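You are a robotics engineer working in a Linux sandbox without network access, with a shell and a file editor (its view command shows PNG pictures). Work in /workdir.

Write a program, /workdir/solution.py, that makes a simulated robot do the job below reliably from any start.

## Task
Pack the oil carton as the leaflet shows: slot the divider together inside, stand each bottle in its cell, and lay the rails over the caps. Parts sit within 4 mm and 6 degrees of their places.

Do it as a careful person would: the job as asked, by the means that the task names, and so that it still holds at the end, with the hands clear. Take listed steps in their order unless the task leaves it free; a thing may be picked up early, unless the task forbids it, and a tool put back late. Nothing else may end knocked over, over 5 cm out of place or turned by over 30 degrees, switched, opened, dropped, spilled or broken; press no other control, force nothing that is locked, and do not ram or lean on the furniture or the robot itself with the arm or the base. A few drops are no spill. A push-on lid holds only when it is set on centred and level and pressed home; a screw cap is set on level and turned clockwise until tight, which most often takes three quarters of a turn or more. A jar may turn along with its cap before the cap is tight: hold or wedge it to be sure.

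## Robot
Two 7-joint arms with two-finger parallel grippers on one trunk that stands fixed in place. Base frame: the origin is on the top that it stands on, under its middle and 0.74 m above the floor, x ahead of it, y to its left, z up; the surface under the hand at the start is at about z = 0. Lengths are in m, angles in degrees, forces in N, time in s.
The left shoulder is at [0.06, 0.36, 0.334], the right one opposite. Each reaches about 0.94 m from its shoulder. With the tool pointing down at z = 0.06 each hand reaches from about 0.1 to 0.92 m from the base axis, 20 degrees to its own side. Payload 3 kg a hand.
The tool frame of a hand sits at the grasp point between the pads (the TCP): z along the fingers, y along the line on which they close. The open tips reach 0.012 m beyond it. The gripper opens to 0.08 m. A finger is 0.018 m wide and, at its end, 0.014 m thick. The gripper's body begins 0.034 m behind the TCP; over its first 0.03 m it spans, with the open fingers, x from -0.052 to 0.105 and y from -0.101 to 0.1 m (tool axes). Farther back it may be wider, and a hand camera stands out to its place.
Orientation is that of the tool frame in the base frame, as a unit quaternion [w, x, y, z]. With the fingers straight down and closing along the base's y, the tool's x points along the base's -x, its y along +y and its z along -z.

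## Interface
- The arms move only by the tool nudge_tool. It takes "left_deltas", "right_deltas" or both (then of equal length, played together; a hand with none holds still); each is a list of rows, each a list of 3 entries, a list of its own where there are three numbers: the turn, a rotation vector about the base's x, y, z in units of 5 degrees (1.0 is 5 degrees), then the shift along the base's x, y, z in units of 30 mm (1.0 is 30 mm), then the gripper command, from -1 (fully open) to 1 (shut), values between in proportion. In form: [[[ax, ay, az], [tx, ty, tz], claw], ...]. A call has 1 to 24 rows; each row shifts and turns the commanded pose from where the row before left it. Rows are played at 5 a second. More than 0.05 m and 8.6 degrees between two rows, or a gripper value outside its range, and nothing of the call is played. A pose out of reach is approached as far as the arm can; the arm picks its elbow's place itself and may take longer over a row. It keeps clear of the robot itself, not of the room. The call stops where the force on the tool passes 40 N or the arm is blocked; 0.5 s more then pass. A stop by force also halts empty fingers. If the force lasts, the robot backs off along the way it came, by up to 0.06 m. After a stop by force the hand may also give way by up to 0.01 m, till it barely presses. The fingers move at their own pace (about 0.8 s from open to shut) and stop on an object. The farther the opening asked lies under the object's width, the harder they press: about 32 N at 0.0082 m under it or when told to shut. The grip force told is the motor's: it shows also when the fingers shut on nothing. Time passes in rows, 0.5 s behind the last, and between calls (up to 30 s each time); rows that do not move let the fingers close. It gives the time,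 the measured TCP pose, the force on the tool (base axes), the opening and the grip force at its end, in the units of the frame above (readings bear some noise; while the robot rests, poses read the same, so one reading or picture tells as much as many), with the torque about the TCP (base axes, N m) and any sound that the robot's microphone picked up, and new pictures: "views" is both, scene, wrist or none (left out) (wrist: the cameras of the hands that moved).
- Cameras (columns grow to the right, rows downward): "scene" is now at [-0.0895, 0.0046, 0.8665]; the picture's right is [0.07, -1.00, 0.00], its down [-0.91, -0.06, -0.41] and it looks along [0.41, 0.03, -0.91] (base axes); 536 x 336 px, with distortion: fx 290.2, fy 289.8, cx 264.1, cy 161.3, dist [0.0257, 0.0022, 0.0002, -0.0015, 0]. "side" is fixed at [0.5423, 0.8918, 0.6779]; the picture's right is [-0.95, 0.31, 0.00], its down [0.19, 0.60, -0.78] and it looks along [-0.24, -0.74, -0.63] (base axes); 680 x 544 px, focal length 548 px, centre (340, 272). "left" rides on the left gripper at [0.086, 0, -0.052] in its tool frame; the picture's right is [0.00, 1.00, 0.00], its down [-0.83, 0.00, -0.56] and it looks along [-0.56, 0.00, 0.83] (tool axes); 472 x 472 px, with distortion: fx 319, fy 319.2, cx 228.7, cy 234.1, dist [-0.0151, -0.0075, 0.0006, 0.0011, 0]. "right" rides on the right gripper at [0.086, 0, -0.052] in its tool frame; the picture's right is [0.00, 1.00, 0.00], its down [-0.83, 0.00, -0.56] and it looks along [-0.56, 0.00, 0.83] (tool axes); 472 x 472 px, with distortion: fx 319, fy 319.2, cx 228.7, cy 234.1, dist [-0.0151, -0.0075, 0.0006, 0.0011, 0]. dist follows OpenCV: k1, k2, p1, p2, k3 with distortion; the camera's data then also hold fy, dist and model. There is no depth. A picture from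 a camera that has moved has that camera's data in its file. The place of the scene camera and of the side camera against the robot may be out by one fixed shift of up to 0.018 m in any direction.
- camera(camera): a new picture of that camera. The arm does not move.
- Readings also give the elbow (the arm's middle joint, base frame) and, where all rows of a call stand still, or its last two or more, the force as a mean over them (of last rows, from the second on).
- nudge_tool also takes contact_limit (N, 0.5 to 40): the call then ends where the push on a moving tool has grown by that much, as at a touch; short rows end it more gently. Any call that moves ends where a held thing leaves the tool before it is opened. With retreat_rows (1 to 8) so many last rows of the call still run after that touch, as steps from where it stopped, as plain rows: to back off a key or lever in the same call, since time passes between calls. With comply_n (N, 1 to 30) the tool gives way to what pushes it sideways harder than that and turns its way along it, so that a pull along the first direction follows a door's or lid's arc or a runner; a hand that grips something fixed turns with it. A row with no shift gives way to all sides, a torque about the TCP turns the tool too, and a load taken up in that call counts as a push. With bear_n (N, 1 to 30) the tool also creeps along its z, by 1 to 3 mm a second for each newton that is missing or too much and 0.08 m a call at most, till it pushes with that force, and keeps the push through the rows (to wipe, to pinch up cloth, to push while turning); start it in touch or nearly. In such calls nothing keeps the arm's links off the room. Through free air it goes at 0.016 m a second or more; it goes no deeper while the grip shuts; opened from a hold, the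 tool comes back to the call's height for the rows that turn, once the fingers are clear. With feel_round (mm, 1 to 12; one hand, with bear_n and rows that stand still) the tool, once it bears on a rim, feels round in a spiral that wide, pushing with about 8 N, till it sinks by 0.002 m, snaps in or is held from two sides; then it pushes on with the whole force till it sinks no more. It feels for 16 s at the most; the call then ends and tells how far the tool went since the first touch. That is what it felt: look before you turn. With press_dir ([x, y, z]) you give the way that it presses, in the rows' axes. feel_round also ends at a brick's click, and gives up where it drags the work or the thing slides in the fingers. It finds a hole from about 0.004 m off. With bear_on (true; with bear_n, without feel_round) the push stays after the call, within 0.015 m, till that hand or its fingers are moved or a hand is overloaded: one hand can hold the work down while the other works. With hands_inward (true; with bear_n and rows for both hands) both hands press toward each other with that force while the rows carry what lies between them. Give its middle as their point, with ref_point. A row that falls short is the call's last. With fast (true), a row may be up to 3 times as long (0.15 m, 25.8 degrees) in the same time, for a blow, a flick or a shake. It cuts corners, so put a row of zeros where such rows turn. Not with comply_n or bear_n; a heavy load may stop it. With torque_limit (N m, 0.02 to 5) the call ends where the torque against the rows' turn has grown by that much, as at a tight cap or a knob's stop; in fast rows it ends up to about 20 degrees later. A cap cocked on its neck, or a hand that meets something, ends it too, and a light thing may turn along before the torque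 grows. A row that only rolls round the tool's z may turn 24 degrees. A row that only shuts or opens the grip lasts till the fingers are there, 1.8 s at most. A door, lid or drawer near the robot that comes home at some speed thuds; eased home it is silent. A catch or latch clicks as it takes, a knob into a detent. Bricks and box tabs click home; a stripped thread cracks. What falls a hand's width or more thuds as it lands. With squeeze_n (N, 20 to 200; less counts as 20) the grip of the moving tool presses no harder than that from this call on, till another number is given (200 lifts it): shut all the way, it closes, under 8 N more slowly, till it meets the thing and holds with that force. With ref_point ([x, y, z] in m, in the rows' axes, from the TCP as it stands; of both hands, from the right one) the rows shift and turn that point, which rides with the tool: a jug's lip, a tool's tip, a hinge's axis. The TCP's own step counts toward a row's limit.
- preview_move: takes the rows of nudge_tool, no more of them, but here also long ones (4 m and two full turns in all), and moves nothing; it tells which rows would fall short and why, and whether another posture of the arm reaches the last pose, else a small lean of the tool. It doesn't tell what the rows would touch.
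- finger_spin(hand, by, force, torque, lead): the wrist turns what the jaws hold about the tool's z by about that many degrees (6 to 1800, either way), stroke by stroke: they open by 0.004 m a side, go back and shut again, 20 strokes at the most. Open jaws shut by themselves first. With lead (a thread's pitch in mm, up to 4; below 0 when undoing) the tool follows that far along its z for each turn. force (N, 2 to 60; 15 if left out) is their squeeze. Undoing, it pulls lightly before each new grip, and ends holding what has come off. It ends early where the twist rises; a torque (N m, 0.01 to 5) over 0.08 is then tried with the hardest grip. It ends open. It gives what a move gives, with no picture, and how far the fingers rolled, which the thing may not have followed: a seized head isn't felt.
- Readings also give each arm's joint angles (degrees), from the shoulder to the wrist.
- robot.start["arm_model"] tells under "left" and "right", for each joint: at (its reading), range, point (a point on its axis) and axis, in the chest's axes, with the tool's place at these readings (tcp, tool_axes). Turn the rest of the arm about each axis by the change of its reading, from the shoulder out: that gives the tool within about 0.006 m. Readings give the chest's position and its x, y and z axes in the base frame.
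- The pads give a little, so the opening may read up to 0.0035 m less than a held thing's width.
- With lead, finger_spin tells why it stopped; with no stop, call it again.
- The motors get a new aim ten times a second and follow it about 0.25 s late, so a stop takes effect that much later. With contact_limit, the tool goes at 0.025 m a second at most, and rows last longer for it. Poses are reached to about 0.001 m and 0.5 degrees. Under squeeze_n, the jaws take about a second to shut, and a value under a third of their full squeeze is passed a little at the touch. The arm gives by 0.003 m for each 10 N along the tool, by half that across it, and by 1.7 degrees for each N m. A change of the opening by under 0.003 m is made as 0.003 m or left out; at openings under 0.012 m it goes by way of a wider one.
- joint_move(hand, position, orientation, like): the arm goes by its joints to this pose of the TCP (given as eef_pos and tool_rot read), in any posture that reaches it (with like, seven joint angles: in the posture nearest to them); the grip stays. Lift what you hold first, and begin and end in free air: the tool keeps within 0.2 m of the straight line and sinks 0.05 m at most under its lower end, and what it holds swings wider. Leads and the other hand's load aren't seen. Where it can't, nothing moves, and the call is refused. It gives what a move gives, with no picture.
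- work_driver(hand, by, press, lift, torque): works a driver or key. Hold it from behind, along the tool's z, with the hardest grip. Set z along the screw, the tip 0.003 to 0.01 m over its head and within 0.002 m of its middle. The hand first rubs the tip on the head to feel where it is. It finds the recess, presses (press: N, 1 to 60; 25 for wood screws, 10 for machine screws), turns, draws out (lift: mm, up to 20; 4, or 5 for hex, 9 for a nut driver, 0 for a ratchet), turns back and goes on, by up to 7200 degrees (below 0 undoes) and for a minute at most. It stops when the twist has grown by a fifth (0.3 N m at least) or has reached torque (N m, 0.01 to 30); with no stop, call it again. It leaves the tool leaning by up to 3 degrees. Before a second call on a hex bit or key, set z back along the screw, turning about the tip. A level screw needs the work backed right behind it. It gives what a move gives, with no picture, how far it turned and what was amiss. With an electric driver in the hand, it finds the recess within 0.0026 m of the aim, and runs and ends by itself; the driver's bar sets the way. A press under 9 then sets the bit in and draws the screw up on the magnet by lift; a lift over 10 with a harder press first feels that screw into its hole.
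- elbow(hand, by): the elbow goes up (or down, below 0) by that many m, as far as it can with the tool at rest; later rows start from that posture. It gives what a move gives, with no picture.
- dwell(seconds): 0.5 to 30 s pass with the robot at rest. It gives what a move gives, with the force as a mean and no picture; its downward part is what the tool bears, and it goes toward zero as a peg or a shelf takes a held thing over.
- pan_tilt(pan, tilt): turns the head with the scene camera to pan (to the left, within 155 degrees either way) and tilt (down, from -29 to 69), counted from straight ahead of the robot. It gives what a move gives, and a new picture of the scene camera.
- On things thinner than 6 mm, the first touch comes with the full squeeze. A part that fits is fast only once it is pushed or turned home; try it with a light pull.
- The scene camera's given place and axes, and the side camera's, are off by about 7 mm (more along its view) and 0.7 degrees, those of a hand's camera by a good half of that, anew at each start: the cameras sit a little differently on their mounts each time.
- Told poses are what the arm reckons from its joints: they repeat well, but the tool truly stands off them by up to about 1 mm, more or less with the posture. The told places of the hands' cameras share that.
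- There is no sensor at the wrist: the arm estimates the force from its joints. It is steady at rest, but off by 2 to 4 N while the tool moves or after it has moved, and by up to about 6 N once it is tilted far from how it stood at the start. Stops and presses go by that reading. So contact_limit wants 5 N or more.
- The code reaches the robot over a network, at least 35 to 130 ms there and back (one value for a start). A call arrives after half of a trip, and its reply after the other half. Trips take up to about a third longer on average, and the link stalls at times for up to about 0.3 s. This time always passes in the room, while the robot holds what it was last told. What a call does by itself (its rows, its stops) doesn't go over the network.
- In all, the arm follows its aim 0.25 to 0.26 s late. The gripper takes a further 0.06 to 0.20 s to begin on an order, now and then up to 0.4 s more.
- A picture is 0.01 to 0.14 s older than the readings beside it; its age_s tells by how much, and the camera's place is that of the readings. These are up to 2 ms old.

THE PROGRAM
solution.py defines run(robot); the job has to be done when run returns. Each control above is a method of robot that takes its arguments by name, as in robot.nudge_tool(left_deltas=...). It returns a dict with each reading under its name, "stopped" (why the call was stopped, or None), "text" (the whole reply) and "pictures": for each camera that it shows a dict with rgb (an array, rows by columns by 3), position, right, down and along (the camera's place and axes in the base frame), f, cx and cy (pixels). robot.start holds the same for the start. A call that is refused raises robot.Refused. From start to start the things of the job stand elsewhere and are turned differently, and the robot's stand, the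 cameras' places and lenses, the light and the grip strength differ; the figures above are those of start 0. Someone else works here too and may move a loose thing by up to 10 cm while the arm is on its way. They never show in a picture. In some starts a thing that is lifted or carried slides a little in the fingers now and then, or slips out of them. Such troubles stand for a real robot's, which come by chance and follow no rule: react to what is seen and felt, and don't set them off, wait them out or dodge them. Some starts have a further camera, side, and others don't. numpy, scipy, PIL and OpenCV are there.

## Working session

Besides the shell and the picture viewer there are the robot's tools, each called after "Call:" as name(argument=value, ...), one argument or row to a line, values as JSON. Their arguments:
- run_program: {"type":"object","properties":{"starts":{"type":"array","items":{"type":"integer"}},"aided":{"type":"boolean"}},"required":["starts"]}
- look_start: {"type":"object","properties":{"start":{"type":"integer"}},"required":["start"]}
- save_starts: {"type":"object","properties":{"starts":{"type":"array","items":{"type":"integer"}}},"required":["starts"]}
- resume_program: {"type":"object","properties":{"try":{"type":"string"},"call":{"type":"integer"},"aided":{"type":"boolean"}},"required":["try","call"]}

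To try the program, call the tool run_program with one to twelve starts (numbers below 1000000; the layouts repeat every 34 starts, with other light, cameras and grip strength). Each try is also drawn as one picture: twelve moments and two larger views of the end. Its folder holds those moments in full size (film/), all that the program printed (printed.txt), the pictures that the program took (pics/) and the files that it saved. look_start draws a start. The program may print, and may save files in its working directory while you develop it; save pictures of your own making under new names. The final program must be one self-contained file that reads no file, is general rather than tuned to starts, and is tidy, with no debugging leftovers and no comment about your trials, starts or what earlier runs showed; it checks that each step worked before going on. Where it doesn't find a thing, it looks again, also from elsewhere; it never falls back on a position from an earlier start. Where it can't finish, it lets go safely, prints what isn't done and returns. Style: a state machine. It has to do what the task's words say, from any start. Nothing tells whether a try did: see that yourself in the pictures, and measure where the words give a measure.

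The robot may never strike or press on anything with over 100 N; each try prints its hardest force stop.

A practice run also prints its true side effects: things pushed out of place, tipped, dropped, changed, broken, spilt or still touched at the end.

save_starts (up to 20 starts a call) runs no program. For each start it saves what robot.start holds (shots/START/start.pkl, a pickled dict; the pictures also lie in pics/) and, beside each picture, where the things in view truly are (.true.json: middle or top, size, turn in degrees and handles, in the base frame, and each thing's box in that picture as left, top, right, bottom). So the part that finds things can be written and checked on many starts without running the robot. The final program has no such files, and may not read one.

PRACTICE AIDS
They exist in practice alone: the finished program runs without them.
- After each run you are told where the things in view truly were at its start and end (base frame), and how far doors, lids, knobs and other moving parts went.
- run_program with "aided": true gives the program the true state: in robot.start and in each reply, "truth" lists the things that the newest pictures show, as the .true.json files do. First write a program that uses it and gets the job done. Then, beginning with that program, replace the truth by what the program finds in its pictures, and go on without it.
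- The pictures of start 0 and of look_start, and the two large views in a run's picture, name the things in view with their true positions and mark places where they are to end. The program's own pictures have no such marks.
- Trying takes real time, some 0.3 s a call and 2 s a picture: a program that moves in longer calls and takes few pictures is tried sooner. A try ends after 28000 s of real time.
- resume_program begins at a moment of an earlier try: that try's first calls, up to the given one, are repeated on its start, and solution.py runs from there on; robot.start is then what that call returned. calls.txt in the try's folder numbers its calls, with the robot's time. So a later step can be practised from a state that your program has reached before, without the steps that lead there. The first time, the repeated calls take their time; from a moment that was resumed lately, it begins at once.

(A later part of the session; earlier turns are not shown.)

Call:
run_program(
  starts=[136,137,138,142,147,159,160,161,162,164,166,169],
)

```text
start 136: the program ran to its end; ended at 701 s after 542 calls; force stops 0; side effects: none; picture: runs/014_start136/film.png
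truly, at the start (base frame, m): oil carton middle [0.316, 0.0, 0.038], turned -84.0 degrees; short strip middle [0.37, 0.179, 0.039], turned -168.0 degrees; short strip middle [0.363, 0.213, 0.039], turned -168.0 degrees; short strip middle [0.356, 0.247, 0.039], turned -168.0 degrees; long strip middle [0.348, 0.282, 0.039], turned -168.0 degrees; long strip middle [0.341, 0.316, 0.039], turned -168.0 degrees; blue oil bottle middle [0.157, 0.08, 0.048], turned 99.0 degrees; green oil bottle middle [0.348, -0.199, 0.048], turned -86.0 degrees; green oil bottle middle [0.448, -0.122, 0.048], turned -63.0 degrees; blue oil bottle middle [0.471, -0.4, 0.048], turned -91.0 degrees; orange oil bottle middle [0.083, -0.012, 0.048], turned 93.0 degrees; orange oil bottle middle [0.372, -0.464, 0.048], turned 173.0 degrees; orange oil bottle middle [0.334, -0.271, 0.048], turned -41.0 degrees; orange oil bottle middle [0.522, -0.202, 0.048], turned -155.0 degrees; blue oil bottle middle [0.466, -0.02, 0.048], turned 20.0 degrees; green oil bottle middle [0.168, -0.215, 0.048], turned 112.0 degrees
truly, at the end (base frame, m): oil carton middle [0.312, 0.001, 0.038], turned -84.0 degrees; short strip middle [0.318, -0.047, 0.037], turned -174.0 degrees; short strip middle [0.313, 0.001, 0.037], turned -174.0 degrees; short strip middle [0.306, 0.051, 0.037], turned -174.0 degrees; long strip middle [0.336, 0.004, 0.037], turned 96.0 degrees; long strip middle [0.288, -0.001, 0.037], turned 96.0 degrees; blue oil bottle middle [0.256, 0.069, 0.054], turned 31.0 degrees; green oil bottle middle [0.266, -0.027, 0.054], turned -65.0 degrees; green oil bottle middle [0.363, -0.018, 0.054], turned -42.0 degrees; blue oil bottle middle [0.271, -0.076, 0.054], turned -54.0 degrees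; orange oil bottle middle [0.305, 0.074, 0.054], turned 27.0 degrees; orange oil bottle middle [0.315, -0.023, 0.054], turned -121.0 degrees; orange oil bottle middle [0.31, 0.026, 0.054], turned -35.0 degrees; orange oil bottle middle [0.321, -0.072, 0.054], turned -104.0 degrees; blue oil bottle middle [0.353, 0.079, 0.054], turned -169.0 degrees; green oil bottle middle [0.261, 0.021, 0.054], turned 103.0 degrees
The carton is packed.

start 137: the program ran to its end; ended at 664 s after 516 calls; force stops 0; side effects: none; picture: runs/014_start137/film.png
truly, at the start (base frame, m): oil carton middle [0.176, 0.051, 0.038], turned -74.0 degrees; short strip middle [0.339, 0.239, 0.039], turned -177.0 degrees; short strip middle [0.337, 0.274, 0.039], turned -177.0 degrees; short strip middle [0.335, 0.309, 0.039], turned -177.0 degrees; long strip middle [0.333, 0.344, 0.039], turned -177.0 degrees; long strip middle [0.331, 0.379, 0.039], turned -177.0 degrees; blue oil bottle middle [0.359, -0.15, 0.048], turned -179.0 degrees; green oil bottle middle [0.088, -0.125, 0.048], turned 178.0 degrees; green oil bottle middle [0.454, -0.37, 0.048], turned 146.0 degrees; blue oil bottle middle [0.484, -0.001, 0.048], turned -111.0 degrees; orange oil bottle middle [0.147, -0.208, 0.048], turned -4.0 degrees; orange oil bottle middle [0.33, -0.225, 0.048], turned -142.0 degrees; orange oil bottle middle [0.499, -0.25, 0.048], turned -102.0 degrees; orange oil bottle middle [0.177, -0.304, 0.048], turned -97.0 degrees; blue oil bottle middle [0.362, 0.017, 0.048], turned -43.0 degrees; green oil bottle middle [0.347, 0.144, 0.048], turned -176.0 degrees
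truly, at the end (base frame, m): oil carton middle [0.174, 0.051, 0.038], turned -73.0 degrees; short strip middle [0.161, 0.097, 0.037], turned -163.0 degrees; short strip middle [0.175, 0.051, 0.037], turned -163.0 degrees; short strip middle [0.189, 0.004, 0.037], turned -163.0 degrees; long strip middle [0.198, 0.058, 0.037], turned 107.0 degrees; long strip middle [0.151, 0.043, 0.037], turned 107.0 degrees; blue oil bottle middle [0.148, -0.036, 0.054], turned -177.0 degrees; green oil bottle middle [0.119, 0.06, 0.054], turned 151.0 degrees; green oil bottle middle [0.228, 0.041, 0.054], turned 148.0 degrees; blue oil bottle middle [0.2, 0.136, 0.054], turned -154.0 degrees; orange oil bottle middle [0.167, 0.075, 0.054], turned -91.0 degrees; orange oil bottle middle [0.182, 0.026, 0.054], turned -109.0 degrees; orange oil bottle middle [0.195, -0.02, 0.054], turned -40.0 degrees; orange oil bottle middle [0.153, 0.122, 0.054], turned -110.0 degrees; blue oil bottle middle [0.243, -0.006, 0.054], turned 4.0 degrees; green oil bottle middle [0.214, 0.088, 0.054], turned -174.0 degrees
The carton is packed.

start 138: the program ran to its end; ended at 735 s after 535 calls; force stops 0; side effects: none; picture: runs/014_start138/film.png
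truly, at the start (base frame, m): oil carton middle [0.314, 0.02, 0.038], turned -90.0 degrees; short strip middle [0.417, 0.164, 0.039], turned 179.0 degrees; short strip middle [0.418, 0.199, 0.039], turned 179.0 degrees; short strip middle [0.418, 0.234, 0.039], turned 179.0 degrees; long strip middle [0.419, 0.269, 0.039], turned 179.0 degrees; long strip middle [0.42, 0.304, 0.039], turned 179.0 degrees; blue oil bottle middle [0.128, -0.022, 0.048], turned 34.0 degrees; green oil bottle middle [0.065, -0.226, 0.048], turned -88.0 degrees; green oil bottle middle [0.299, -0.153, 0.048], turned -53.0 degrees; blue oil bottle middle [0.293, -0.275, 0.048], turned -153.0 degrees; orange oil bottle middle [0.399, -0.262, 0.048], turned -2.0 degrees; orange oil bottle middle [0.517, -0.246, 0.048], turned 170.0 degrees; orange oil bottle middle [0.19, -0.128, 0.048], turned -124.0 degrees; orange oil bottle middle [0.41, -0.186, 0.048], turned 135.0 degrees; blue oil bottle middle [0.434, -0.073, 0.048], turned -37.0 degrees; green oil bottle middle [0.344, -0.369, 0.048], turned 15.0 degrees
truly, at the end (base frame, m): oil carton middle [0.312, 0.022, 0.038], turned -91.0 degrees; short strip middle [0.312, -0.028, 0.037], turned 180.0 degrees; short strip middle [0.313, 0.07, 0.037], turned 179.0 degrees; short strip middle [0.312, 0.022, 0.037], turned 179.0 degrees; long strip middle [0.288, 0.022, 0.037], turned 89.0 degrees; long strip middle [0.337, 0.021, 0.037], turned 89.0 degrees; blue oil bottle middle [0.361, 0.095, 0.054], turned -56.0 degrees; green oil bottle middle [0.264, 0.047, 0.054], turned -134.0 degrees; green oil bottle middle [0.361, -0.003, 0.054], turned -14.0 degrees; blue oil bottle middle [0.264, 0.095, 0.054], turned 176.0 degrees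; orange oil bottle middle [0.312, 0.046, 0.054], turned 12.0 degrees; orange oil bottle middle [0.312, -0.004, 0.054], turned -176.0 degrees; orange oil bottle middle [0.313, 0.094, 0.054], turned -110.0 degrees; orange oil bottle middle [0.311, -0.052, 0.054], turned -135.0 degrees; blue oil bottle middle [0.262, -0.052, 0.054], turned -8.0 degrees; green oil bottle middle [0.263, -0.003, 0.054], turned 14.0 degrees
The carton is packed.

start 142: the program ran to its end; ended at 892 s after 620 calls; force stops 0; side effects: cap rail broken; picture: runs/014_start142/film.png
truly, at the start (base frame, m): oil carton middle [0.205, 0.016, 0.038], turned 16.0 degrees; short strip middle [0.402, 0.169, 0.039], turned 178.0 degrees; short strip middle [0.403, 0.204, 0.039], turned 178.0 degrees; short strip middle [0.404, 0.239, 0.039], turned 178.0 degrees; long strip middle [0.406, 0.274, 0.039], turned 178.0 degrees; long strip middle [0.407, 0.309, 0.039], turned 178.0 degrees; blue oil bottle middle [0.473, 0.099, 0.048], turned 146.0 degrees; green oil bottle middle [0.196, -0.411, 0.048], turned -148.0 degrees; green oil bottle middle [0.414, -0.129, 0.048], turned -39.0 degrees; blue oil bottle middle [0.341, -0.136, 0.048], turned -155.0 degrees; orange oil bottle middle [0.155, -0.233, 0.048], turned 56.0 degrees; orange oil bottle middle [0.406, -0.221, 0.048], turned 119.0 degrees; orange oil bottle middle [0.478, 0.016, 0.048], turned 158.0 degrees; orange oil bottle middle [0.321, -0.229, 0.048], turned 135.0 degrees; blue oil bottle middle [0.533, -0.254, 0.048], turned 2.0 degrees; green oil bottle middle [0.357, -0.395, 0.048], turned 37.0 degrees
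truly, at the end (base frame, m): oil carton middle [0.202, 0.018, 0.038], turned 16.0 degrees; short strip middle [0.203, 0.018, 0.037], turned 107.0 degrees; short strip middle [0.155, 0.004, 0.037], turned 107.0 degrees; short strip middle [0.25, 0.033, 0.037], turned 107.0 degrees; long strip middle [0.21, -0.005, 0.037], turned -164.0 degrees; long strip middle [0.196, 0.042, 0.037], turned -163.0 degrees; blue oil bottle middle [0.145, -0.049, 0.054], turned -167.0 degrees; green oil bottle middle [0.213, 0.073, 0.054], turned -146.0 degrees; green oil bottle middle [0.164, 0.059, 0.054], turned -37.0 degrees; blue oil bottle middle [0.118, 0.045, 0.054], turned 161.0 degrees; orange oil bottle middle [0.272, 0.038, 0.054], turned 28.0 degrees; orange oil bottle middle [0.178, 0.011, 0.054], turned 150.0 degrees; orange oil bottle middle [0.132, -0.003, 0.054], turned -141.0 degrees; orange oil bottle middle [0.226, 0.025, 0.054], turned 167.0 degrees; blue oil bottle middle [0.287, -0.009, 0.054], turned 33.0 degrees; green oil bottle middle [0.24, -0.021, 0.054], turned 113.0 degrees
Not packed: rail

start 147: the program ran to its end; ended at 723 s after 435 calls; force stops 0; side effects: none; picture: runs/014_start147/film.png
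truly, at the start (base frame, m): oil carton middle [0.156, 0.158, 0.038], turned 177.0 degrees; short strip middle [0.334, 0.323, 0.039], turned -171.0 degrees; short strip middle [0.329, 0.357, 0.039], turned -171.0 degrees; short strip middle [0.323, 0.392, 0.039], turned -171.0 degrees; long strip middle [0.318, 0.426, 0.039], turned -171.0 degrees; long strip middle [0.313, 0.461, 0.039], turned -171.0 degrees; blue oil bottle middle [0.482, -0.134, 0.048], turned 10.0 degrees; green oil bottle middle [0.377, -0.022, 0.048], turned 7.0 degrees; green oil bottle middle [0.371, -0.14, 0.048], turned -103.0 degrees; blue oil bottle middle [0.379, 0.091, 0.048], turned -131.0 degrees; orange oil bottle middle [0.302, -0.052, 0.048], turned 27.0 degrees; orange oil bottle middle [0.305, 0.022, 0.048], turned 50.0 degrees; orange oil bottle middle [0.028, -0.092, 0.048], turned 11.0 degrees; orange oil bottle middle [0.314, -0.269, 0.048], turned -64.0 degrees; blue oil bottle middle [0.348, 0.257, 0.048], turned -175.0 degrees; green oil bottle middle [0.089, 0.016, 0.048], turned 98.0 degrees
truly, at the end (base frame, m): oil carton middle [0.157, 0.159, 0.038], turned 178.0 degrees; short strip middle [0.109, 0.161, 0.037], turned 88.0 degrees; short strip middle [0.207, 0.157, 0.037], turned -92.0 degrees; short strip middle [0.158, 0.159, 0.037], turned 88.0 degrees; long strip middle [0.157, 0.134, 0.037], turned 178.0 degrees; long strip middle [0.159, 0.183, 0.037], turned 178.0 degrees; blue oil bottle middle [0.23, 0.105, 0.054], turned 38.0 degrees; green oil bottle middle [0.13, 0.11, 0.054], turned -41.0 degrees; green oil bottle middle [0.371, -0.14, 0.048], turned -103.0 degrees; blue oil bottle middle [0.233, 0.204, 0.054], turned -134.0 degrees; orange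 oil bottle middle [0.302, -0.052, 0.048], turned 27.0 degrees; orange oil bottle middle [0.426, 0.25, 0.048], turned 110.0 degrees; orange oil bottle middle [0.028, -0.092, 0.048], turned 11.0 degrees; orange oil bottle middle [0.314, -0.269, 0.048], turned -64.0 degrees; blue oil bottle middle [0.083, 0.113, 0.054], turned -177.0 degrees; green oil bottle middle [0.376, 0.201, 0.048], turned 173.0 degrees
Not packed: green, green, green, orange, orange, orange, orange, rail, rail, rail

start 159: the program ran to its end; ended at 922 s after 610 calls; force stops 0; side effects: none; picture: runs/014_start159/film.png
truly, at the start (base frame, m): oil carton middle [0.304, 0.022, 0.038], turned -87.0 degrees; short strip middle [0.341, 0.184, 0.039], turned 169.0 degrees; short strip middle [0.348, 0.218, 0.039], turned 169.0 degrees; short strip middle [0.355, 0.252, 0.039], turned 169.0 degrees; long strip middle [0.361, 0.287, 0.039], turned 169.0 degrees; long strip middle [0.368, 0.321, 0.039], turned 169.0 degrees; blue oil bottle middle [0.452, 0.107, 0.048], turned 14.0 degrees; green oil bottle middle [0.18, 0.084, 0.048], turned 92.0 degrees; green oil bottle middle [0.073, -0.169, 0.048], turned -77.0 degrees; blue oil bottle middle [0.137, -0.074, 0.048], turned 82.0 degrees; orange oil bottle middle [0.207, -0.276, 0.048], turned 17.0 degrees; orange oil bottle middle [0.34, -0.16, 0.048], turned 134.0 degrees; orange oil bottle middle [0.433, -0.126, 0.048], turned 61.0 degrees; orange oil bottle middle [0.308, -0.272, 0.048], turned -78.0 degrees; blue oil bottle middle [0.404, -0.278, 0.048], turned 102.0 degrees; green oil bottle middle [0.65, -0.246, 0.048], turned 31.0 degrees
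truly, at the end (base frame, m): oil carton middle [0.302, 0.023, 0.038], turned -87.0 degrees; short strip middle [0.299, 0.072, 0.037], turned -177.0 degrees; short strip middle [0.302, 0.023, 0.037], turned -177.0 degrees; short strip middle [0.305, -0.026, 0.037], turned -177.0 degrees; long strip middle [0.326, 0.024, 0.037], turned 93.0 degrees; long strip middle [0.277, 0.022, 0.037], turned 93.0 degrees; blue oil bottle middle [0.355, -0.048, 0.054], turned -163.0 degrees; green oil bottle middle [0.353, 0.002, 0.054], turned 80.0 degrees; green oil bottle middle [0.254, -0.004, 0.054], turned -89.0 degrees; blue oil bottle middle [0.25, 0.093, 0.054], turned 84.0 degrees; orange oil bottle middle [0.207, -0.276, 0.048], turned 17.0 degrees; orange oil bottle middle [0.34, -0.16, 0.048], turned 134.0 degrees; orange oil bottle middle [0.433, -0.126, 0.048], turned 61.0 degrees; orange oil bottle middle [0.308, -0.272, 0.048], turned -78.0 degrees; blue oil bottle middle [0.257, -0.053, 0.054], turned 135.0 degrees; green oil bottle middle [0.349, 0.051, 0.054], turned 124.0 degrees
Not packed: green, orange, orange, orange, orange, rail, rail, rail

start 160: the program ran to its end; ended at 592 s after 463 calls; force stops 0; side effects: none; picture: runs/014_start160/film.png
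truly, at the start (base frame, m): oil carton middle [0.323, -0.049, 0.038], turned -93.0 degrees; short strip middle [0.312, 0.141, 0.039], turned -153.0 degrees; short strip middle [0.296, 0.172, 0.039], turned -153.0 degrees; short strip middle [0.28, 0.204, 0.039], turned -153.0 degrees; long strip middle [0.264, 0.235, 0.039], turned -153.0 degrees; long strip middle [0.249, 0.266, 0.039], turned -153.0 degrees; blue oil bottle middle [0.321, -0.203, 0.048], turned -27.0 degrees; green oil bottle middle [0.463, 0.06, 0.048], turned -146.0 degrees; green oil bottle middle [0.423, -0.338, 0.048], turned 175.0 degrees; blue oil bottle middle [0.188, 0.054, 0.048], turned 6.0 degrees; orange oil bottle middle [0.411, -0.213, 0.048], turned -47.0 degrees; orange oil bottle middle [0.25, -0.281, 0.048], turned 36.0 degrees; orange oil bottle middle [0.521, -0.395, 0.048], turned -100.0 degrees; orange oil bottle middle [0.069, -0.23, 0.048], turned 101.0 degrees; blue oil bottle middle [0.445, -0.144, 0.048], turned 8.0 degrees; green oil bottle middle [0.557, -0.31, 0.048], turned -152.0 degrees
truly, at the end (base frame, m): oil carton middle [0.321, -0.051, 0.038], turned -93.0 degrees; short strip middle [0.321, -0.051, 0.037], turned 177.0 degrees; short strip middle [0.318, -0.1, 0.037], turned 177.0 degrees; short strip middle [0.323, -0.002, 0.037], turned 177.0 degrees; long strip middle [0.345, -0.052, 0.037], turned -93.0 degrees; long strip middle [0.297, -0.049, 0.037], turned -93.0 degrees; blue oil bottle middle [0.374, 0.02, 0.054], turned 60.0 degrees; green oil bottle middle [0.371, -0.03, 0.054], turned 61.0 degrees; green oil bottle middle [0.369, -0.077, 0.054], turned -158.0 degrees; blue oil bottle middle [0.276, 0.025, 0.054], turned -102.0 degrees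; orange oil bottle middle [0.32, -0.074, 0.054], turned -34.0 degrees; orange oil bottle middle [0.321, -0.027, 0.054], turned 18.0 degrees; orange oil bottle middle [0.317, -0.124, 0.054], turned -28.0 degrees; orange oil bottle middle [0.324, 0.023, 0.054], turned 113.0 degrees; blue oil bottle middle [0.367, -0.126, 0.054], turned 95.0 degrees; green oil bottle middle [0.27, -0.073, 0.054], turned -125.0 degrees
The carton is packed.

start 161: the program ran to its end; ended at 623 s after 478 calls; force stops 0; side effects: none; picture: runs/014_start161/film.png
truly, at the start (base frame, m): oil carton middle [0.314, 0.07, 0.038], turned -90.0 degrees; short strip middle [0.315, 0.213, 0.039], turned -180.0 degrees; short strip middle [0.315, 0.248, 0.039], turned -180.0 degrees; short strip middle [0.315, 0.283, 0.039], turned -180.0 degrees; long strip middle [0.315, 0.318, 0.039], turned -180.0 degrees; long strip middle [0.315, 0.353, 0.039], turned -180.0 degrees; blue oil bottle middle [0.15, -0.275, 0.048], turned 66.0 degrees; green oil bottle middle [0.19, 0.178, 0.048], turned -13.0 degrees; green oil bottle middle [0.433, 0.172, 0.048], turned 7.0 degrees; blue oil bottle middle [0.198, 0.077, 0.048], turned 2.0 degrees; orange oil bottle middle [0.211, -0.106, 0.048], turned 44.0 degrees; orange oil bottle middle [0.465, -0.362, 0.048], turned 175.0 degrees; orange oil bottle middle [0.352, -0.367, 0.048], turned -38.0 degrees; orange oil bottle middle [0.294, -0.181, 0.048], turned 57.0 degrees; blue oil bottle middle [0.586, -0.193, 0.048], turned -84.0 degrees; green oil bottle middle [0.464, 0.004, 0.048], turned 116.0 degrees
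truly, at the end (base frame, m): oil carton middle [0.312, 0.07, 0.038], turned -90.0 degrees; short strip middle [0.312, 0.071, 0.037], turned -180.0 degrees; short strip middle [0.313, 0.022, 0.037], turned -179.0 degrees; short strip middle [0.313, 0.119, 0.037], turned 180.0 degrees; long strip middle [0.337, 0.07, 0.037], turned -90.0 degrees; long strip middle [0.288, 0.07, 0.037], turned 90.0 degrees; blue oil bottle middle [0.263, 0.143, 0.054], turned -24.0 degrees; green oil bottle middle [0.262, 0.095, 0.054], turned -12.0 degrees; green oil bottle middle [0.361, 0.095, 0.054], turned 7.0 degrees; blue oil bottle middle [0.263, -0.003, 0.054], turned 2.0 degrees; orange oil bottle middle [0.311, 0.046, 0.054], turned 59.0 degrees; orange oil bottle middle [0.313, -0.003, 0.054], turned -94.0 degrees; orange oil bottle middle [0.313, 0.144, 0.054], turned -82.0 degrees; orange oil bottle middle [0.312, 0.095, 0.054], turned 42.0 degrees; blue oil bottle middle [0.362, 0.144, 0.054], turned 112.0 degrees; green oil bottle middle [0.263, 0.047, 0.054], turned 146.0 degrees
The carton is packed.

start 162: the program ran to its end; ended at 632 s after 487 calls; force stops 0; side effects: none; picture: runs/014_start162/film.png
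truly, at the start (base frame, m): oil carton middle [0.299, 0.069, 0.038], turned -95.0 degrees; short strip middle [0.318, 0.223, 0.039], turned 179.0 degrees; short strip middle [0.319, 0.258, 0.039], turned 179.0 degrees; short strip middle [0.32, 0.293, 0.039], turned 179.0 degrees; long strip middle [0.321, 0.328, 0.039], turned 179.0 degrees; long strip middle [0.321, 0.363, 0.039], turned 179.0 degrees; blue oil bottle middle [0.153, 0.157, 0.048], turned 9.0 degrees; green oil bottle middle [0.282, -0.226, 0.048], turned -76.0 degrees; green oil bottle middle [0.444, 0.065, 0.048], turned -130.0 degrees; blue oil bottle middle [0.163, -0.118, 0.048], turned -179.0 degrees; orange oil bottle middle [0.109, -0.199, 0.048], turned 49.0 degrees; orange oil bottle middle [0.132, -0.018, 0.048], turned -130.0 degrees; orange oil bottle middle [0.565, -0.254, 0.048], turned -13.0 degrees; orange oil bottle middle [0.239, -0.112, 0.048], turned 20.0 degrees; blue oil bottle middle [0.332, -0.085, 0.048], turned 83.0 degrees; green oil bottle middle [0.48, -0.258, 0.048], turned -2.0 degrees
truly, at the end (base frame, m): oil carton middle [0.299, 0.072, 0.038], turned -94.0 degrees; short strip middle [0.3, 0.072, 0.037], turned 176.0 degrees; short strip middle [0.295, 0.023, 0.037], turned 176.0 degrees; short strip middle [0.303, 0.12, 0.037], turned 176.0 degrees; long strip middle [0.324, 0.07, 0.037], turned 86.0 degrees; long strip middle [0.275, 0.074, 0.037], turned 86.0 degrees; blue oil bottle middle [0.256, 0.149, 0.054], turned -10.0 degrees; green oil bottle middle [0.252, 0.1, 0.054], turned -96.0 degrees; green oil bottle middle [0.346, 0.044, 0.054], turned -135.0 degrees; blue oil bottle middle [0.355, 0.14, 0.054], turned -154.0 degrees; orange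 oil bottle middle [0.306, 0.145, 0.054], turned 60.0 degrees; orange oil bottle middle [0.301, 0.096, 0.054], turned -134.0 degrees; orange oil bottle middle [0.294, -0.002, 0.054], turned 54.0 degrees; orange oil bottle middle [0.298, 0.047, 0.054], turned 31.0 degrees; blue oil bottle middle [0.246, 0.002, 0.054], turned 79.0 degrees; green oil bottle middle [0.248, 0.05, 0.054], turned 9.0 degrees
The carton is packed.

start 164: the program ran to its end; ended at 735 s after 549 calls; force stops 0; side effects: none; picture: runs/014_start164/film.png
truly, at the start (base frame, m): oil carton middle [0.308, -0.181, 0.038], turned -92.0 degrees; short strip middle [0.287, -0.024, 0.039], turned 180.0 degrees; short strip middle [0.287, 0.011, 0.039], turned 180.0 degrees; short strip middle [0.287, 0.046, 0.039], turned 180.0 degrees; long strip middle [0.287, 0.081, 0.039], turned 180.0 degrees; long strip middle [0.287, 0.116, 0.039], turned 180.0 degrees; blue oil bottle middle [0.443, -0.173, 0.048], turned -174.0 degrees; green oil bottle middle [0.224, -0.35, 0.048], turned 43.0 degrees; green oil bottle middle [0.391, -0.448, 0.048], turned -39.0 degrees; blue oil bottle middle [0.426, -0.253, 0.048], turned 89.0 degrees; orange oil bottle middle [0.156, -0.49, 0.048], turned -135.0 degrees; orange oil bottle middle [0.235, -0.466, 0.048], turned -148.0 degrees; orange oil bottle middle [0.566, -0.423, 0.048], turned 105.0 degrees; orange oil bottle middle [0.543, -0.592, 0.048], turned -142.0 degrees; blue oil bottle middle [0.402, -0.355, 0.048], turned 56.0 degrees; green oil bottle middle [0.432, -0.018, 0.048], turned -158.0 degrees
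truly, at the end (base frame, m): oil carton middle [0.305, -0.18, 0.038], turned -92.0 degrees; short strip middle [0.306, -0.18, 0.037], turned 178.0 degrees; short strip middle [0.304, -0.229, 0.037], turned 178.0 degrees; short strip middle [0.307, -0.131, 0.037], turned 178.0 degrees; long strip middle [0.33, -0.181, 0.037], turned 88.0 degrees; long strip middle [0.281, -0.179, 0.037], turned 88.0 degrees; blue oil bottle middle [0.254, -0.252, 0.054], turned 169.0 degrees; green oil bottle middle [0.256, -0.154, 0.054], turned 11.0 degrees; green oil bottle middle [0.353, -0.206, 0.054], turned -26.0 degrees; blue oil bottle middle [0.357, -0.107, 0.054], turned 12.0 degrees; orange oil bottle middle [0.308, -0.106, 0.054], turned -2.0 degrees; orange oil bottle middle [0.306, -0.156, 0.054], turned -120.0 degrees; orange oil bottle middle [0.304, -0.205, 0.054], turned -136.0 degrees; orange oil bottle middle [0.302, -0.253, 0.054], turned -99.0 degrees; blue oil bottle middle [0.352, -0.255, 0.054], turned 99.0 degrees; green oil bottle middle [0.255, -0.204, 0.054], turned -160.0 degrees
The carton is packed.

start 166: the program ran to its end; ended at 747 s after 512 calls; force stops 0; side effects: cap rail broken; picture: runs/014_start166/film.png
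truly, at the start (base frame, m): oil carton middle [0.314, -0.18, 0.038], turned -90.0 degrees; short strip middle [0.382, -0.023, 0.039], turned -179.0 degrees; short strip middle [0.382, 0.012, 0.039], turned -179.0 degrees; short strip middle [0.381, 0.047, 0.039], turned -179.0 degrees; long strip middle [0.381, 0.082, 0.039], turned -179.0 degrees; long strip middle [0.38, 0.117, 0.039], turned -179.0 degrees; blue oil bottle middle [0.24, -0.005, 0.048], turned -135.0 degrees; green oil bottle middle [0.189, -0.458, 0.048], turned 25.0 degrees; green oil bottle middle [0.174, -0.165, 0.048], turned -58.0 degrees; blue oil bottle middle [0.285, -0.368, 0.048], turned 51.0 degrees; orange oil bottle middle [0.082, -0.47, 0.048], turned 61.0 degrees; orange oil bottle middle [0.191, -0.347, 0.048], turned 165.0 degrees; orange oil bottle middle [0.399, -0.428, 0.048], turned 73.0 degrees; orange oil bottle middle [0.58, -0.483, 0.048], turned -157.0 degrees; blue oil bottle middle [0.434, -0.182, 0.048], turned -77.0 degrees; green oil bottle middle [0.363, -0.495, 0.048], turned -6.0 degrees
truly, at the end (base frame, m): oil carton middle [0.313, -0.179, 0.038], turned -90.0 degrees; short strip middle [0.313, -0.179, 0.037], turned -180.0 degrees; short strip middle [0.313, -0.13, 0.037], turned -180.0 degrees; short strip middle [0.314, -0.228, 0.037], turned -179.0 degrees; long strip middle [0.289, -0.179, 0.037], turned 90.0 degrees; long strip middle [0.338, -0.179, 0.037], turned 90.0 degrees; blue oil bottle middle [0.265, -0.252, 0.054], turned 165.0 degrees; green oil bottle middle [0.263, -0.155, 0.054], turned 55.0 degrees; green oil bottle middle [0.362, -0.153, 0.054], turned -58.0 degrees; blue oil bottle middle [0.362, -0.105, 0.054], turned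 21.0 degrees; orange oil bottle middle [0.313, -0.154, 0.054], turned 166.0 degrees; orange oil bottle middle [0.313, -0.105, 0.054], turned -124.0 degrees; orange oil bottle middle [0.313, -0.252, 0.054], turned 118.0 degrees; orange oil bottle middle [0.314, -0.203, 0.054], turned -36.0 degrees; blue oil bottle middle [0.362, -0.252, 0.054], turned -47.0 degrees; green oil bottle middle [0.264, -0.203, 0.054], turned 39.0 degrees
Not packed: rail, rail

start 169: the program ran to its end; ended at 595 s after 467 calls; force stops 0; side effects: none; picture: runs/014_start169/film.png
truly, at the start (base frame, m): oil carton middle [0.227, -0.041, 0.038], turned 180.0 degrees; short strip middle [0.337, 0.194, 0.039], turned -180.0 degrees; short strip middle [0.337, 0.229, 0.039], turned -180.0 degrees; short strip middle [0.337, 0.264, 0.039], turned -180.0 degrees; long strip middle [0.337, 0.299, 0.039], turned -180.0 degrees; long strip middle [0.337, 0.334, 0.039], turned -180.0 degrees; blue oil bottle middle [0.229, 0.146, 0.048], turned -176.0 degrees; green oil bottle middle [0.255, -0.187, 0.048], turned 124.0 degrees; green oil bottle middle [0.041, -0.091, 0.048], turned 95.0 degrees; blue oil bottle middle [0.329, 0.119, 0.048], turned 76.0 degrees; orange oil bottle middle [0.259, -0.275, 0.048], turned -149.0 degrees; orange oil bottle middle [0.387, -0.1, 0.048], turned 48.0 degrees; orange oil bottle middle [0.56, -0.23, 0.048], turned 16.0 degrees; orange oil bottle middle [0.48, -0.177, 0.048], turned 76.0 degrees; blue oil bottle middle [0.221, -0.401, 0.048], turned 136.0 degrees; green oil bottle middle [0.38, -0.247, 0.048], turned -84.0 degrees
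truly, at the end (base frame, m): oil carton middle [0.226, -0.04, 0.038], turned 180.0 degrees; short strip middle [0.226, -0.04, 0.037], turned 90.0 degrees; short strip middle [0.276, -0.041, 0.037], turned 89.0 degrees; short strip middle [0.177, -0.039, 0.037], turned 90.0 degrees; long strip middle [0.226, -0.064, 0.037], turned 180.0 degrees; long strip middle [0.227, -0.015, 0.037], turned 180.0 degrees; blue oil bottle middle [0.3, -0.089, 0.054], turned -161.0 degrees; green oil bottle middle [0.251, -0.089, 0.054], turned 139.0 degrees; green oil bottle middle [0.252, 0.009, 0.054], turned 20.0 degrees; blue oil bottle middle [0.152, 0.01, 0.054], turned 32.0 degrees; orange oil bottle middle [0.3, -0.04, 0.054], turned -164.0 degrees; orange oil bottle middle [0.153, -0.04, 0.054], turned 78.0 degrees; orange oil bottle middle [0.25, -0.04, 0.054], turned 31.0 degrees; orange oil bottle middle [0.203, -0.04, 0.054], turned 106.0 degrees; blue oil bottle middle [0.299, 0.009, 0.054], turned 151.0 degrees; green oil bottle middle [0.202, -0.089, 0.054], turned -24.0 degrees
The carton is packed.
```

```bash
cd /workdir && python ev.py 14 | cut -c1-1300
```

```text
136 v5:SURVEY v15:survey:bbbgggglloooorrrsss v45:stop(short touch) v51:stop(blue nudge_tool {'stopped': 'stopped in row 5 (right hand): the held thing left the tool; the commanded pose i) v51:LOST blue [ 441.9 -223. 171.6] 0.0 v53:SURVEY v114:stop(orange nudge_tool {'stopped': 'stopped in row 4 (right hand): the held thing left the tool; the commanded pose i) v114:LOST orange [ 333.9 -270.9 162. ] 0.0 v116:SURVEY v127:aside:orange v147:held:rail[1.0, -1.18, -5.47, 5.01] v148:held:rail[0.95, -1.24, -5.75, 5.21] v149:held:rail[1.0, -1.12, -5.27, 4.83]

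137 v9:survey:bbbbgggglloooorrrsss v32:held:short[0.89, 7.4, -2.04, 0.07] v96:aside:orange v110:held:rail[0.57, -14.07, -11.73, 30.72] v111:held:rail[0.66, -12.43, -18.54, 21.2] v112:held:rail[0.78, -12.61, -18.82, 21.03] v113:held:rail[0.68, -13.61, -18.25, 21.01] v114:sight:rail[0.9, 78.93, -0.21] v114:BADLY SEATED rail v126:aside:rail

138 v5:SURVEY v15:survey:bbbbgggglloooorrrsss v37:held:short[0.97, -0.31, -6.87, 0.02] v38:held:short[0.97, -0.26, -6.89, -0.0] v68:stop(green nudge_tool {'stopped': 'stopped in row 6 (left hand): the held thing left the tool; the commanded pose is) v68:LOST green [ 298.5 -152.8 205.5] 0.0 v70:SURVEY v76:aside:rail v80:held:rail[1.0, 13.08, -26.84, -30.41] v81:held:rail[1.0, 12.32, -27.4, -30.76] v81:stop(rail touch) v96:aside:green v146:stop(rail touch) v147:held:rail[1.0, 0.02, -2.24, -0.21]

142 v5:SURVEY v15:survey:bbbbgggglloooorrrsss v80:aside:green v122:BADLY SEATED rail v122:NO PLAN rail 1 v122:SURVEY v128:aside:rail v129:sight:rail[0.75, -23.42, -0.5] v130:sight:rail[0.84, -23.59, 0.12] v130:stop(rail touch) v130:SURVEY v136:aside:rail v137:sight:rail[0.88, 39.63, 0.34] v138:sight:rail[1.0, -6.04, 0.84] v138:stop(rail touch) v138:SURVEY v146:sight:rail[0.9, 10.69, -0.01] v146:stop(rail touch) v146:SURVEY v159:BADLY SEATED rail v159:NO PLAN rail 1 v159:SURVEY v165:NO PLAN rail 1 v165:SURVEY v171:NO PLAN rail 1 v171:SURVEY v177:NO PLAN rail 1 v177:SURVEY v183:NO PLAN rail 1 v183:SURVEY

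147 v9:survey:bbbbgggglloooorrrsss v25:stop(short touch) v64:aside:green v72:held:green[0.83, -4.64, -2.26, 3.55] v74:BADLY SEATED green v74:aside:green v78:aside:orange v82:NO PLAN green 1 v82:SURVEY v88:NO PLAN green 1 v88:SURVEY v94:NO PLAN green 1 v94:SURVEY v100:NO PLAN green 1 v100:SURVEY v106:NO PLAN green 1 v106:SURVEY v112:NO PLAN green 1 v112:SURVEY v118:NO PLAN green 1 v118:SURVEY v124:NO PLAN green 1 v124:SURVEY v130:NO PLAN green 1 v130:SURVEY

159 v5:SURVEY v27:survey:bbbbgggglloooorrrsss v43:stop(short touch) v83:stop(green nudge_tool {'stopped': 'stopped in row 6 (right hand): the held thing left the tool; the commanded pose i) v83:LOST green [ 537.3 -378.1 197.8] 0.0 v85:SURVEY v92:aside:rail v94:sight:rail[-2.35, -87.75, 4.53] v94:SURVEY v100:aside:rail v104:aside:green v109:sight:green[0.48, 0.43, 6.3] v109:SURVEY v121:sight:green[0.46, -0.59, 5.37] v121:SURVEY v135:aside:green v144:NO PLAN green 0 v144:SURVEY v151:NO PLAN green 0 v151:SURVEY v158:sight:green[0.62, 0.52, 5.94] v159:sight:green[0.13, 3.23, 1.86] v159:SURVEY v166:sight:green[0.46, -2.32, -1.47] v166:SURVEY v173:NO PLAN green 0 v173:SURVEY v180:sight:green[0.29, 1.67, 2.54] v180:SURVEY v187:sight:green[0.4, 2.99, 1.37] v187:SURVEY v194:sight:green[0.31, 1.48, 1.57] v194:SURVEY v201:NO PLAN green 0 v201:SURVEY

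160 v9:survey:bbbbgggglloooorrrsss v112:aside:rail v120:held:rail[0.6, 0.0, 0.0, 0.0] v121:held:rail[0.65, 0.0, 0.0, 0.0]

161 v5:SURVEY v15:survey:bbbbgggglloooorrrsss v60:aside:blue

162 v9:survey:bbbbgggglloooorrrsss v86:stop(orange nudge_tool {'stopped': 'stopped in row 6 (right hand): the held thing left the tool; the commanded pose i) v86:LOST orange [ 565.1 -254.2 193. ] 0.0 v88:SURVEY

164 v10:survey:bbbbgggglloooorrrsss v40:aside:green v43:stop(green nudge_tool {'stopped': 'stopped in row 4 (right hand): the held thing left the tool; the commanded pose i) v43:LOST green [ 188. -267.7 156.4] 0.0 v45:SURVEY v51:aside:green v128:aside:rail v135:stop(rail nudge_tool {'stopped': 'stopped in row 4 (left hand): the held thing left the tool; the commanded pose is) v135:LOST rail [436.5 333.7 92.5] 0.0183 v137:SURVEY

166 v10:survey:bbbbgggglloooorrrsss v20:held:long[0.95, 0.84, -6.44, -0.37] v21:held:long[0.96, 0.84, -6.47, -0.37] v92:aside:orange v95:stop(orange nudge_tool {'stopped': 'stopped in row 4 (right hand): the held thing left the tool; the commanded pose i) v95:LOST orange [ 224.9 -337.5 141.8] 0.0 v97:SURVEY v103:aside:orange v116:stop(orange touch) v120:sight:rail[-2.97, 0.35, -4.12] v120:SURVEY v135:stop(rail joint_move {'stopped': 'stopped (right hand): the held thing left the tool; the commanded pose is now the) v135:LOST rail [369.5 -71.3 187.5] 0.0 v137:SURVEY v144:sight:rail[-1.84, 53.32, -3.08] v144:REFUSED joint_move it found no way there; nothing moved v144:aside:rail v144:noroute v144:aside:rail v144:noroute v144:aside:rail v144:noroute v144:aside:rail v144:noroute v144:aside:rail v144:noroute v144:aside:rail v144:noroute v144:aside:rail v144:noroute v144:aside:rail v144:noroute v144:aside:rail v144:noroute v144:aside:rail v144:noroute

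169 v9:survey:bbbbgggglloooorrrsss v25:stop(short touch) v90:stop(orange touch) v114:aside:rail
```

```bash
cd /workdir && cat lg.sh; ./lg.sh 14 142 112 160 200; for s in 136 138 142 159 161; do grep -m3 -e leaflet -e find_carton -e calib runs/014_start$s/out.txt; done
```

```text
#!/bin/bash
# lg.sh RUN START V0 V1
awk -v a=$3 -v b=$4 '{v=substr($2,2)+0; if(v>=a&&v<=b) print}' runs/$(printf %03d $1)_start$2/out.txt | cut -c1-${5:-200}
#410 v112 sight rail 1.0 [-0.03  0.17  0.  ] [0.   0.   0.01]
#413 v112 grip [-0.49 -0.03  0.52] 0.0295
#417 v113 -- INSERT
#418 v114 shifts [0.02 0.01 0.1 ] 1.0
#418 v114 held 1.0 [0. 0. 0.] [0. 0. 0.] 29.5
#418 v114 carton True [-0.12  0.46 -0.15] 0.95 [-0.12  0.48 -0.16] 0.95 [0.08 0.09 0.07]
#422 v115 shifts [0.05 0.1  0.26] 1.0
#422 v115 held 1.0 [0. 0. 0.] [0. 0. 0.] 29.4
#422 v115 at seat [ 0.03 -0.1   0.77] [0.03 0.01 0.12]
#426 v116 carton True [-0.04  0.53  0.14] 0.96 [-0.04  0.54  0.14] 0.96 [0.09 0.08 0.06]
#426 v116 sight rail 1.0 [-0.03  0.01  0.  ] [0.   0.   0.12]
#426 v116 -- CHOOSE
#426 v116 plan rail left 10.3 hold 40 [ 238.78 -255.39] [ 55.  17.  16. 126.  -1.  26. -20.] slot
#429 v117 sight rail 1.0 [-0.8   0.35  0.  ] [0.   0.   0.17]
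#431 v118 sight rail 0.94 [-0.33  0.55  0.  ] [ 0.    0.   -0.15]
#434 v118 grip [-0.57  0.1   0.63] 0.0281
#438 v119 -- INSERT
#439 v120 shifts [0.07 0.17 0.4 ] 0.89
#439 v120 held 0.89 [0. 0. 0.] [0. 0. 0.] 27.8
#439 v120 carton False [ 0.11 -0.26 -0.03] 1.0 [ 1.09 -0.01 -0.01] 1.0 [1.6  0.46 0.27]
#439 v120 sight rail 1.0 [-0.83 -0.36  0.  ] [0.   0.   0.01]
#443 v121 shifts [0.08 0.2  0.38] 0.91
#443 v121 held 0.91 [0. 0. 0.] [0. 0. 0.] 27.6
#443 v121 at seat [0.46 0.42 0.39] [ 0.21 -0.19  0.16]
#447 v122 carton True [ 0.07 -0.45 -0.15] 1.0 [-0.07 -0.5  -0.16] 1.0 [0.79 0.26 0.09]
#447 v122 sight rail 0.9 [ 3.6  -0.16 -5.36] [ 0.08 -2.26 -0.09]
#447 v122 BADLY SEATED
#447 v122 -- CHOOSE
#447 v122 NO PLAN rail 1
#447 v122 -- SURVEY
#447 v122 route left 2 [  43.8   -5.3   19.9  150.2   22.4   38.7 -117.7] [-39.55 -39.   -10.67 141.18  -6.86  77.42 -26.37]
#462 v128 find_carton (array([201.78,  19.06,  16.46]), np.float64(0.84))
#462 v128 -- LOCATE
#462 v128 survey [201.78  19.06  16.46] [404.3  238.72  -1.8 ] [ 0.53  0.02 -0.39] 0.75 rr
#462 v128 -- CHOOSE
#462 v128 plan rail left 18.3 hold 12 [212.56 -29.14] [ 61.  -7.  18. 152.   8.  34.  89.] [0.52 0.5 ]
#462 v128 route left 2 [-17.4 -15.6  -5.  115.3 -14.2 111.8 -23.5] [ 61.29  -6.96  17.59 152.44   7.76  34.16  88.72]
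#466 v129 sight rail 0.75 [-23.42  -0.5   -0.  ] [-0.    0.   -0.21]
#468 v130 sight rail 0.84 [-23.59   0.12   0.  ] [-0.    0.    0.15]
#470 v130 NOTE nudge_tool {'stopped': "stopped in row 4 (left hand): the force on the tool changed by as much as was asked; the commanded pose now lies on the row's line, as far along as the tool got"
#470 v130 grip [  0.93   0.   -17.25] 0.042
#473 v130 -- SURVEY
#473 v130 route left 2 [ 54.8  -6.8  17.6 152.8   8.5  33.7  81.6] [-39.55 -39.   -10.67 141.18  -6.86  77.42 -26.37]
#488 v136 find_carton (array([202.45,  18.47,  16.48]), np.float64(0.91))
#488 v136 -- LOCATE
#488 v136 survey [202.45  18.47  16.48] [404.3  238.72  -1.8 ] [ 0.53  0.02 -0.39] 0.75 rr
#488 v136 -- CHOOSE
#488 v136 plan rail right 16.3 hold 7 [257.55 -15.62] [ 39.   4.  12. 138.   8.  48.  29.] [ 0.35 -0.15]
#489 v136 route right 2 [-38.2 -39.2 -11.7 141.2  -7.6  77.5 -25.7] [ 39.29   3.83  12.24 138.27   8.25  48.39  29.24]
#493 v137 sight rail 0.88 [39.63  0.34  0.  ] [ 0.    0.   -0.33]
#495 v138 sight rail 1.0 [-6.04  0.84  0.  ] [-0.    0.    0.41]
#497 v138 NOTE nudge_tool {'stopped': "stopped in row 3 (right hand): the force on the tool changed by as much as was asked; the commanded pose now lies on the row's line, as far along as the tool got
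#497 v138 grip [  3.13  -0.16 -19.24] 0.0424
#500 v138 -- SURVEY
#513 v144 find_carton (array([202.31,  19.  ,  16.4 ]), np.float64(0.88))
#513 v144 -- LOCATE
#513 v144 survey [202.31  19.    16.4 ] [404.3  238.72  -1.8 ] [ 0.53  0.02 -0.39] 0.75 rr
#513 v144 -- CHOOSE
#513 v144 plan rail right 13.1 hold 0 [225.67 -26.22] [ 50. -12.  13. 156.  16.  45.  34.] slot
#514 v144 route right 2 [-38.4 -39.  -11.5 141.   -7.3  77.6 -25.8] [ 50.05 -11.62  12.87 155.92  16.03  45.23  33.79]
#518 v145 sight rail 0.84 [-1.17 -0.48 -3.88] [-0.17  3.08 -0.02]
#520 v146 sight rail 0.9 [10.69 -0.01  3.43] [-0.23 -0.2  -0.02]
#522 v146 NOTE nudge_tool {'stopped': "stopped in row 3 (right hand): the force on the tool changed by as much as was asked; the commanded pose now lies on the row's line, as far along as the tool got
#522 v146 grip [  2.13   0.13 -20.22] 0.0418
#525 v146 -- SURVEY
#538 v152 find_carton (array([202.15,  18.85,  16.51]), np.float64(0.85))
#538 v152 -- LOCATE
#538 v152 survey [202.15  18.85  16.51] [404.3  238.72  -1.8 ] [ 0.53  0.02 -0.39] 0.75 rr
#538 v152 -- CHOOSE
#538 v152 plan rail left 15.5 hold 8 [216.2  -28.49] [ 52.  -6.  15. 152.   2.  34. -98.] slot
#541 v153 sight rail 0.86 [-0.58 -0.81 -0.  ] [0.   0.   0.02]
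#541 v153 -- CHOOSE
#541 v153 plan rail left 11.1 hold 32 [242.61 508.08] [-10. -27. -18. 169. -32.  68. -20.] slot
#544 v154 sight rail 1.0 [-1.04  0.97  0.  ] [0.   0.   0.06]
#546 v155 sight rail 1.0 [-0.11  0.11  0.  ] [0.   0.   0.12]
#549 v155 grip [-0.34 -0.13 -0.11] 0.0274
#553 v156 -- INSERT
#554 v157 shifts [0.06 0.08 0.37] 0.98
#554 v157 held 0.98 [0. 0. 0.] [0. 0. 0.] 27.1
#554 v157 carton False [-0.13 -0.04  0.05] 1.0 [-0.33 -0.1   0.32] 1.0 [ 5.79 19.15  0.61]
#554 v157 sight rail 0.91 [-1.18  1.17  0.  ] [0.   0.   0.02]
#556 v157 NOTE nudge_tool {'heard': 'crack'}
#558 v158 shifts [0.02 0.13 0.09] 1.0
#558 v158 held 1.0 [0. 0. 0.] [0. 0. 0.] 27.4
#558 v158 at seat [-0.03  0.02  0.06] [ 0.41  0.3  -0.01]
#562 v159 carton True [ 0.06 -0.09  0.08] 1.0 [ 0.07 -0.08  0.09] 1.0 [0.21 0.12 0.1 ]
#562 v159 sight rail 1.0 [ -3.98   0.41 -15.35] [-0.48  0.29 -0.25]
#562 v159 BADLY SEATED
#562 v159 -- CHOOSE
#562 v159 NO PLAN rail 1
#562 v159 -- SURVEY
#562 v159 route left 2 [ 46.5 -15.7   9.  161.8  43.5  55.3  39.2] [-39.55 -39.   -10.67 141.18  -6.86  77.42 -26.37]
#16 v5 leaflet [526.86  84.75  -2.57] 0.65
#30 v11 leaflet [525.56  85.95  -3.29] 0.73
#30 v11 find_carton (array([317.91,   0.07,  96.  ]), np.float64(0.93))
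#16 v5 leaflet [527.18  19.09  -0.67] 0.62
#30 v11 leaflet [529.45  18.87   0.17] 0.65
#30 v11 find_carton (array([315.35,  18.2 ,  90.  ]), np.float64(0.9))
#16 v5 leaflet [532.67  21.94   0.61] 0.6
#30 v11 leaflet [529.61  23.01  -0.39] 0.66
#30 v11 find_carton (array([205.73,  18.04,  16.55]), np.float64(0.95))
#16 v5 leaflet [ 503.44 -133.23    1.22] 0.56
#30 v11 leaflet [497.22  10.36   2.27] 0.54
#44 v17 leaflet [497.75  11.18   2.24] 0.5
#16 v5 leaflet [526.39  68.15   1.35] 0.47
#30 v11 leaflet [523.66  69.25  -0.1 ] 0.72
#30 v11 find_carton (array([311.79,  68.44,  89.96]), np.float64(0.85))
```

```bash
cd /workdir && cat show.py; python show.py 14 142 116 120 121 122 153 157 158 159 155
```

```text
# python show.py RUN START views... -> v/a.png, and the log lines of that range
from dev import *
r,s,*I=map(int,sys.argv[1:]); V,D=load2(r,s); ims=[]
for i in I:
    im=bright(V[i].raw).copy(); cv2.putText(im,str(i),(5,20),0,0.7,(255,255,0),2); ims.append(cv2.resize(im,(400,400),interpolation=cv2.INTER_AREA))
save('a',tile(ims,3 if len(ims)!=4 else 2))
```

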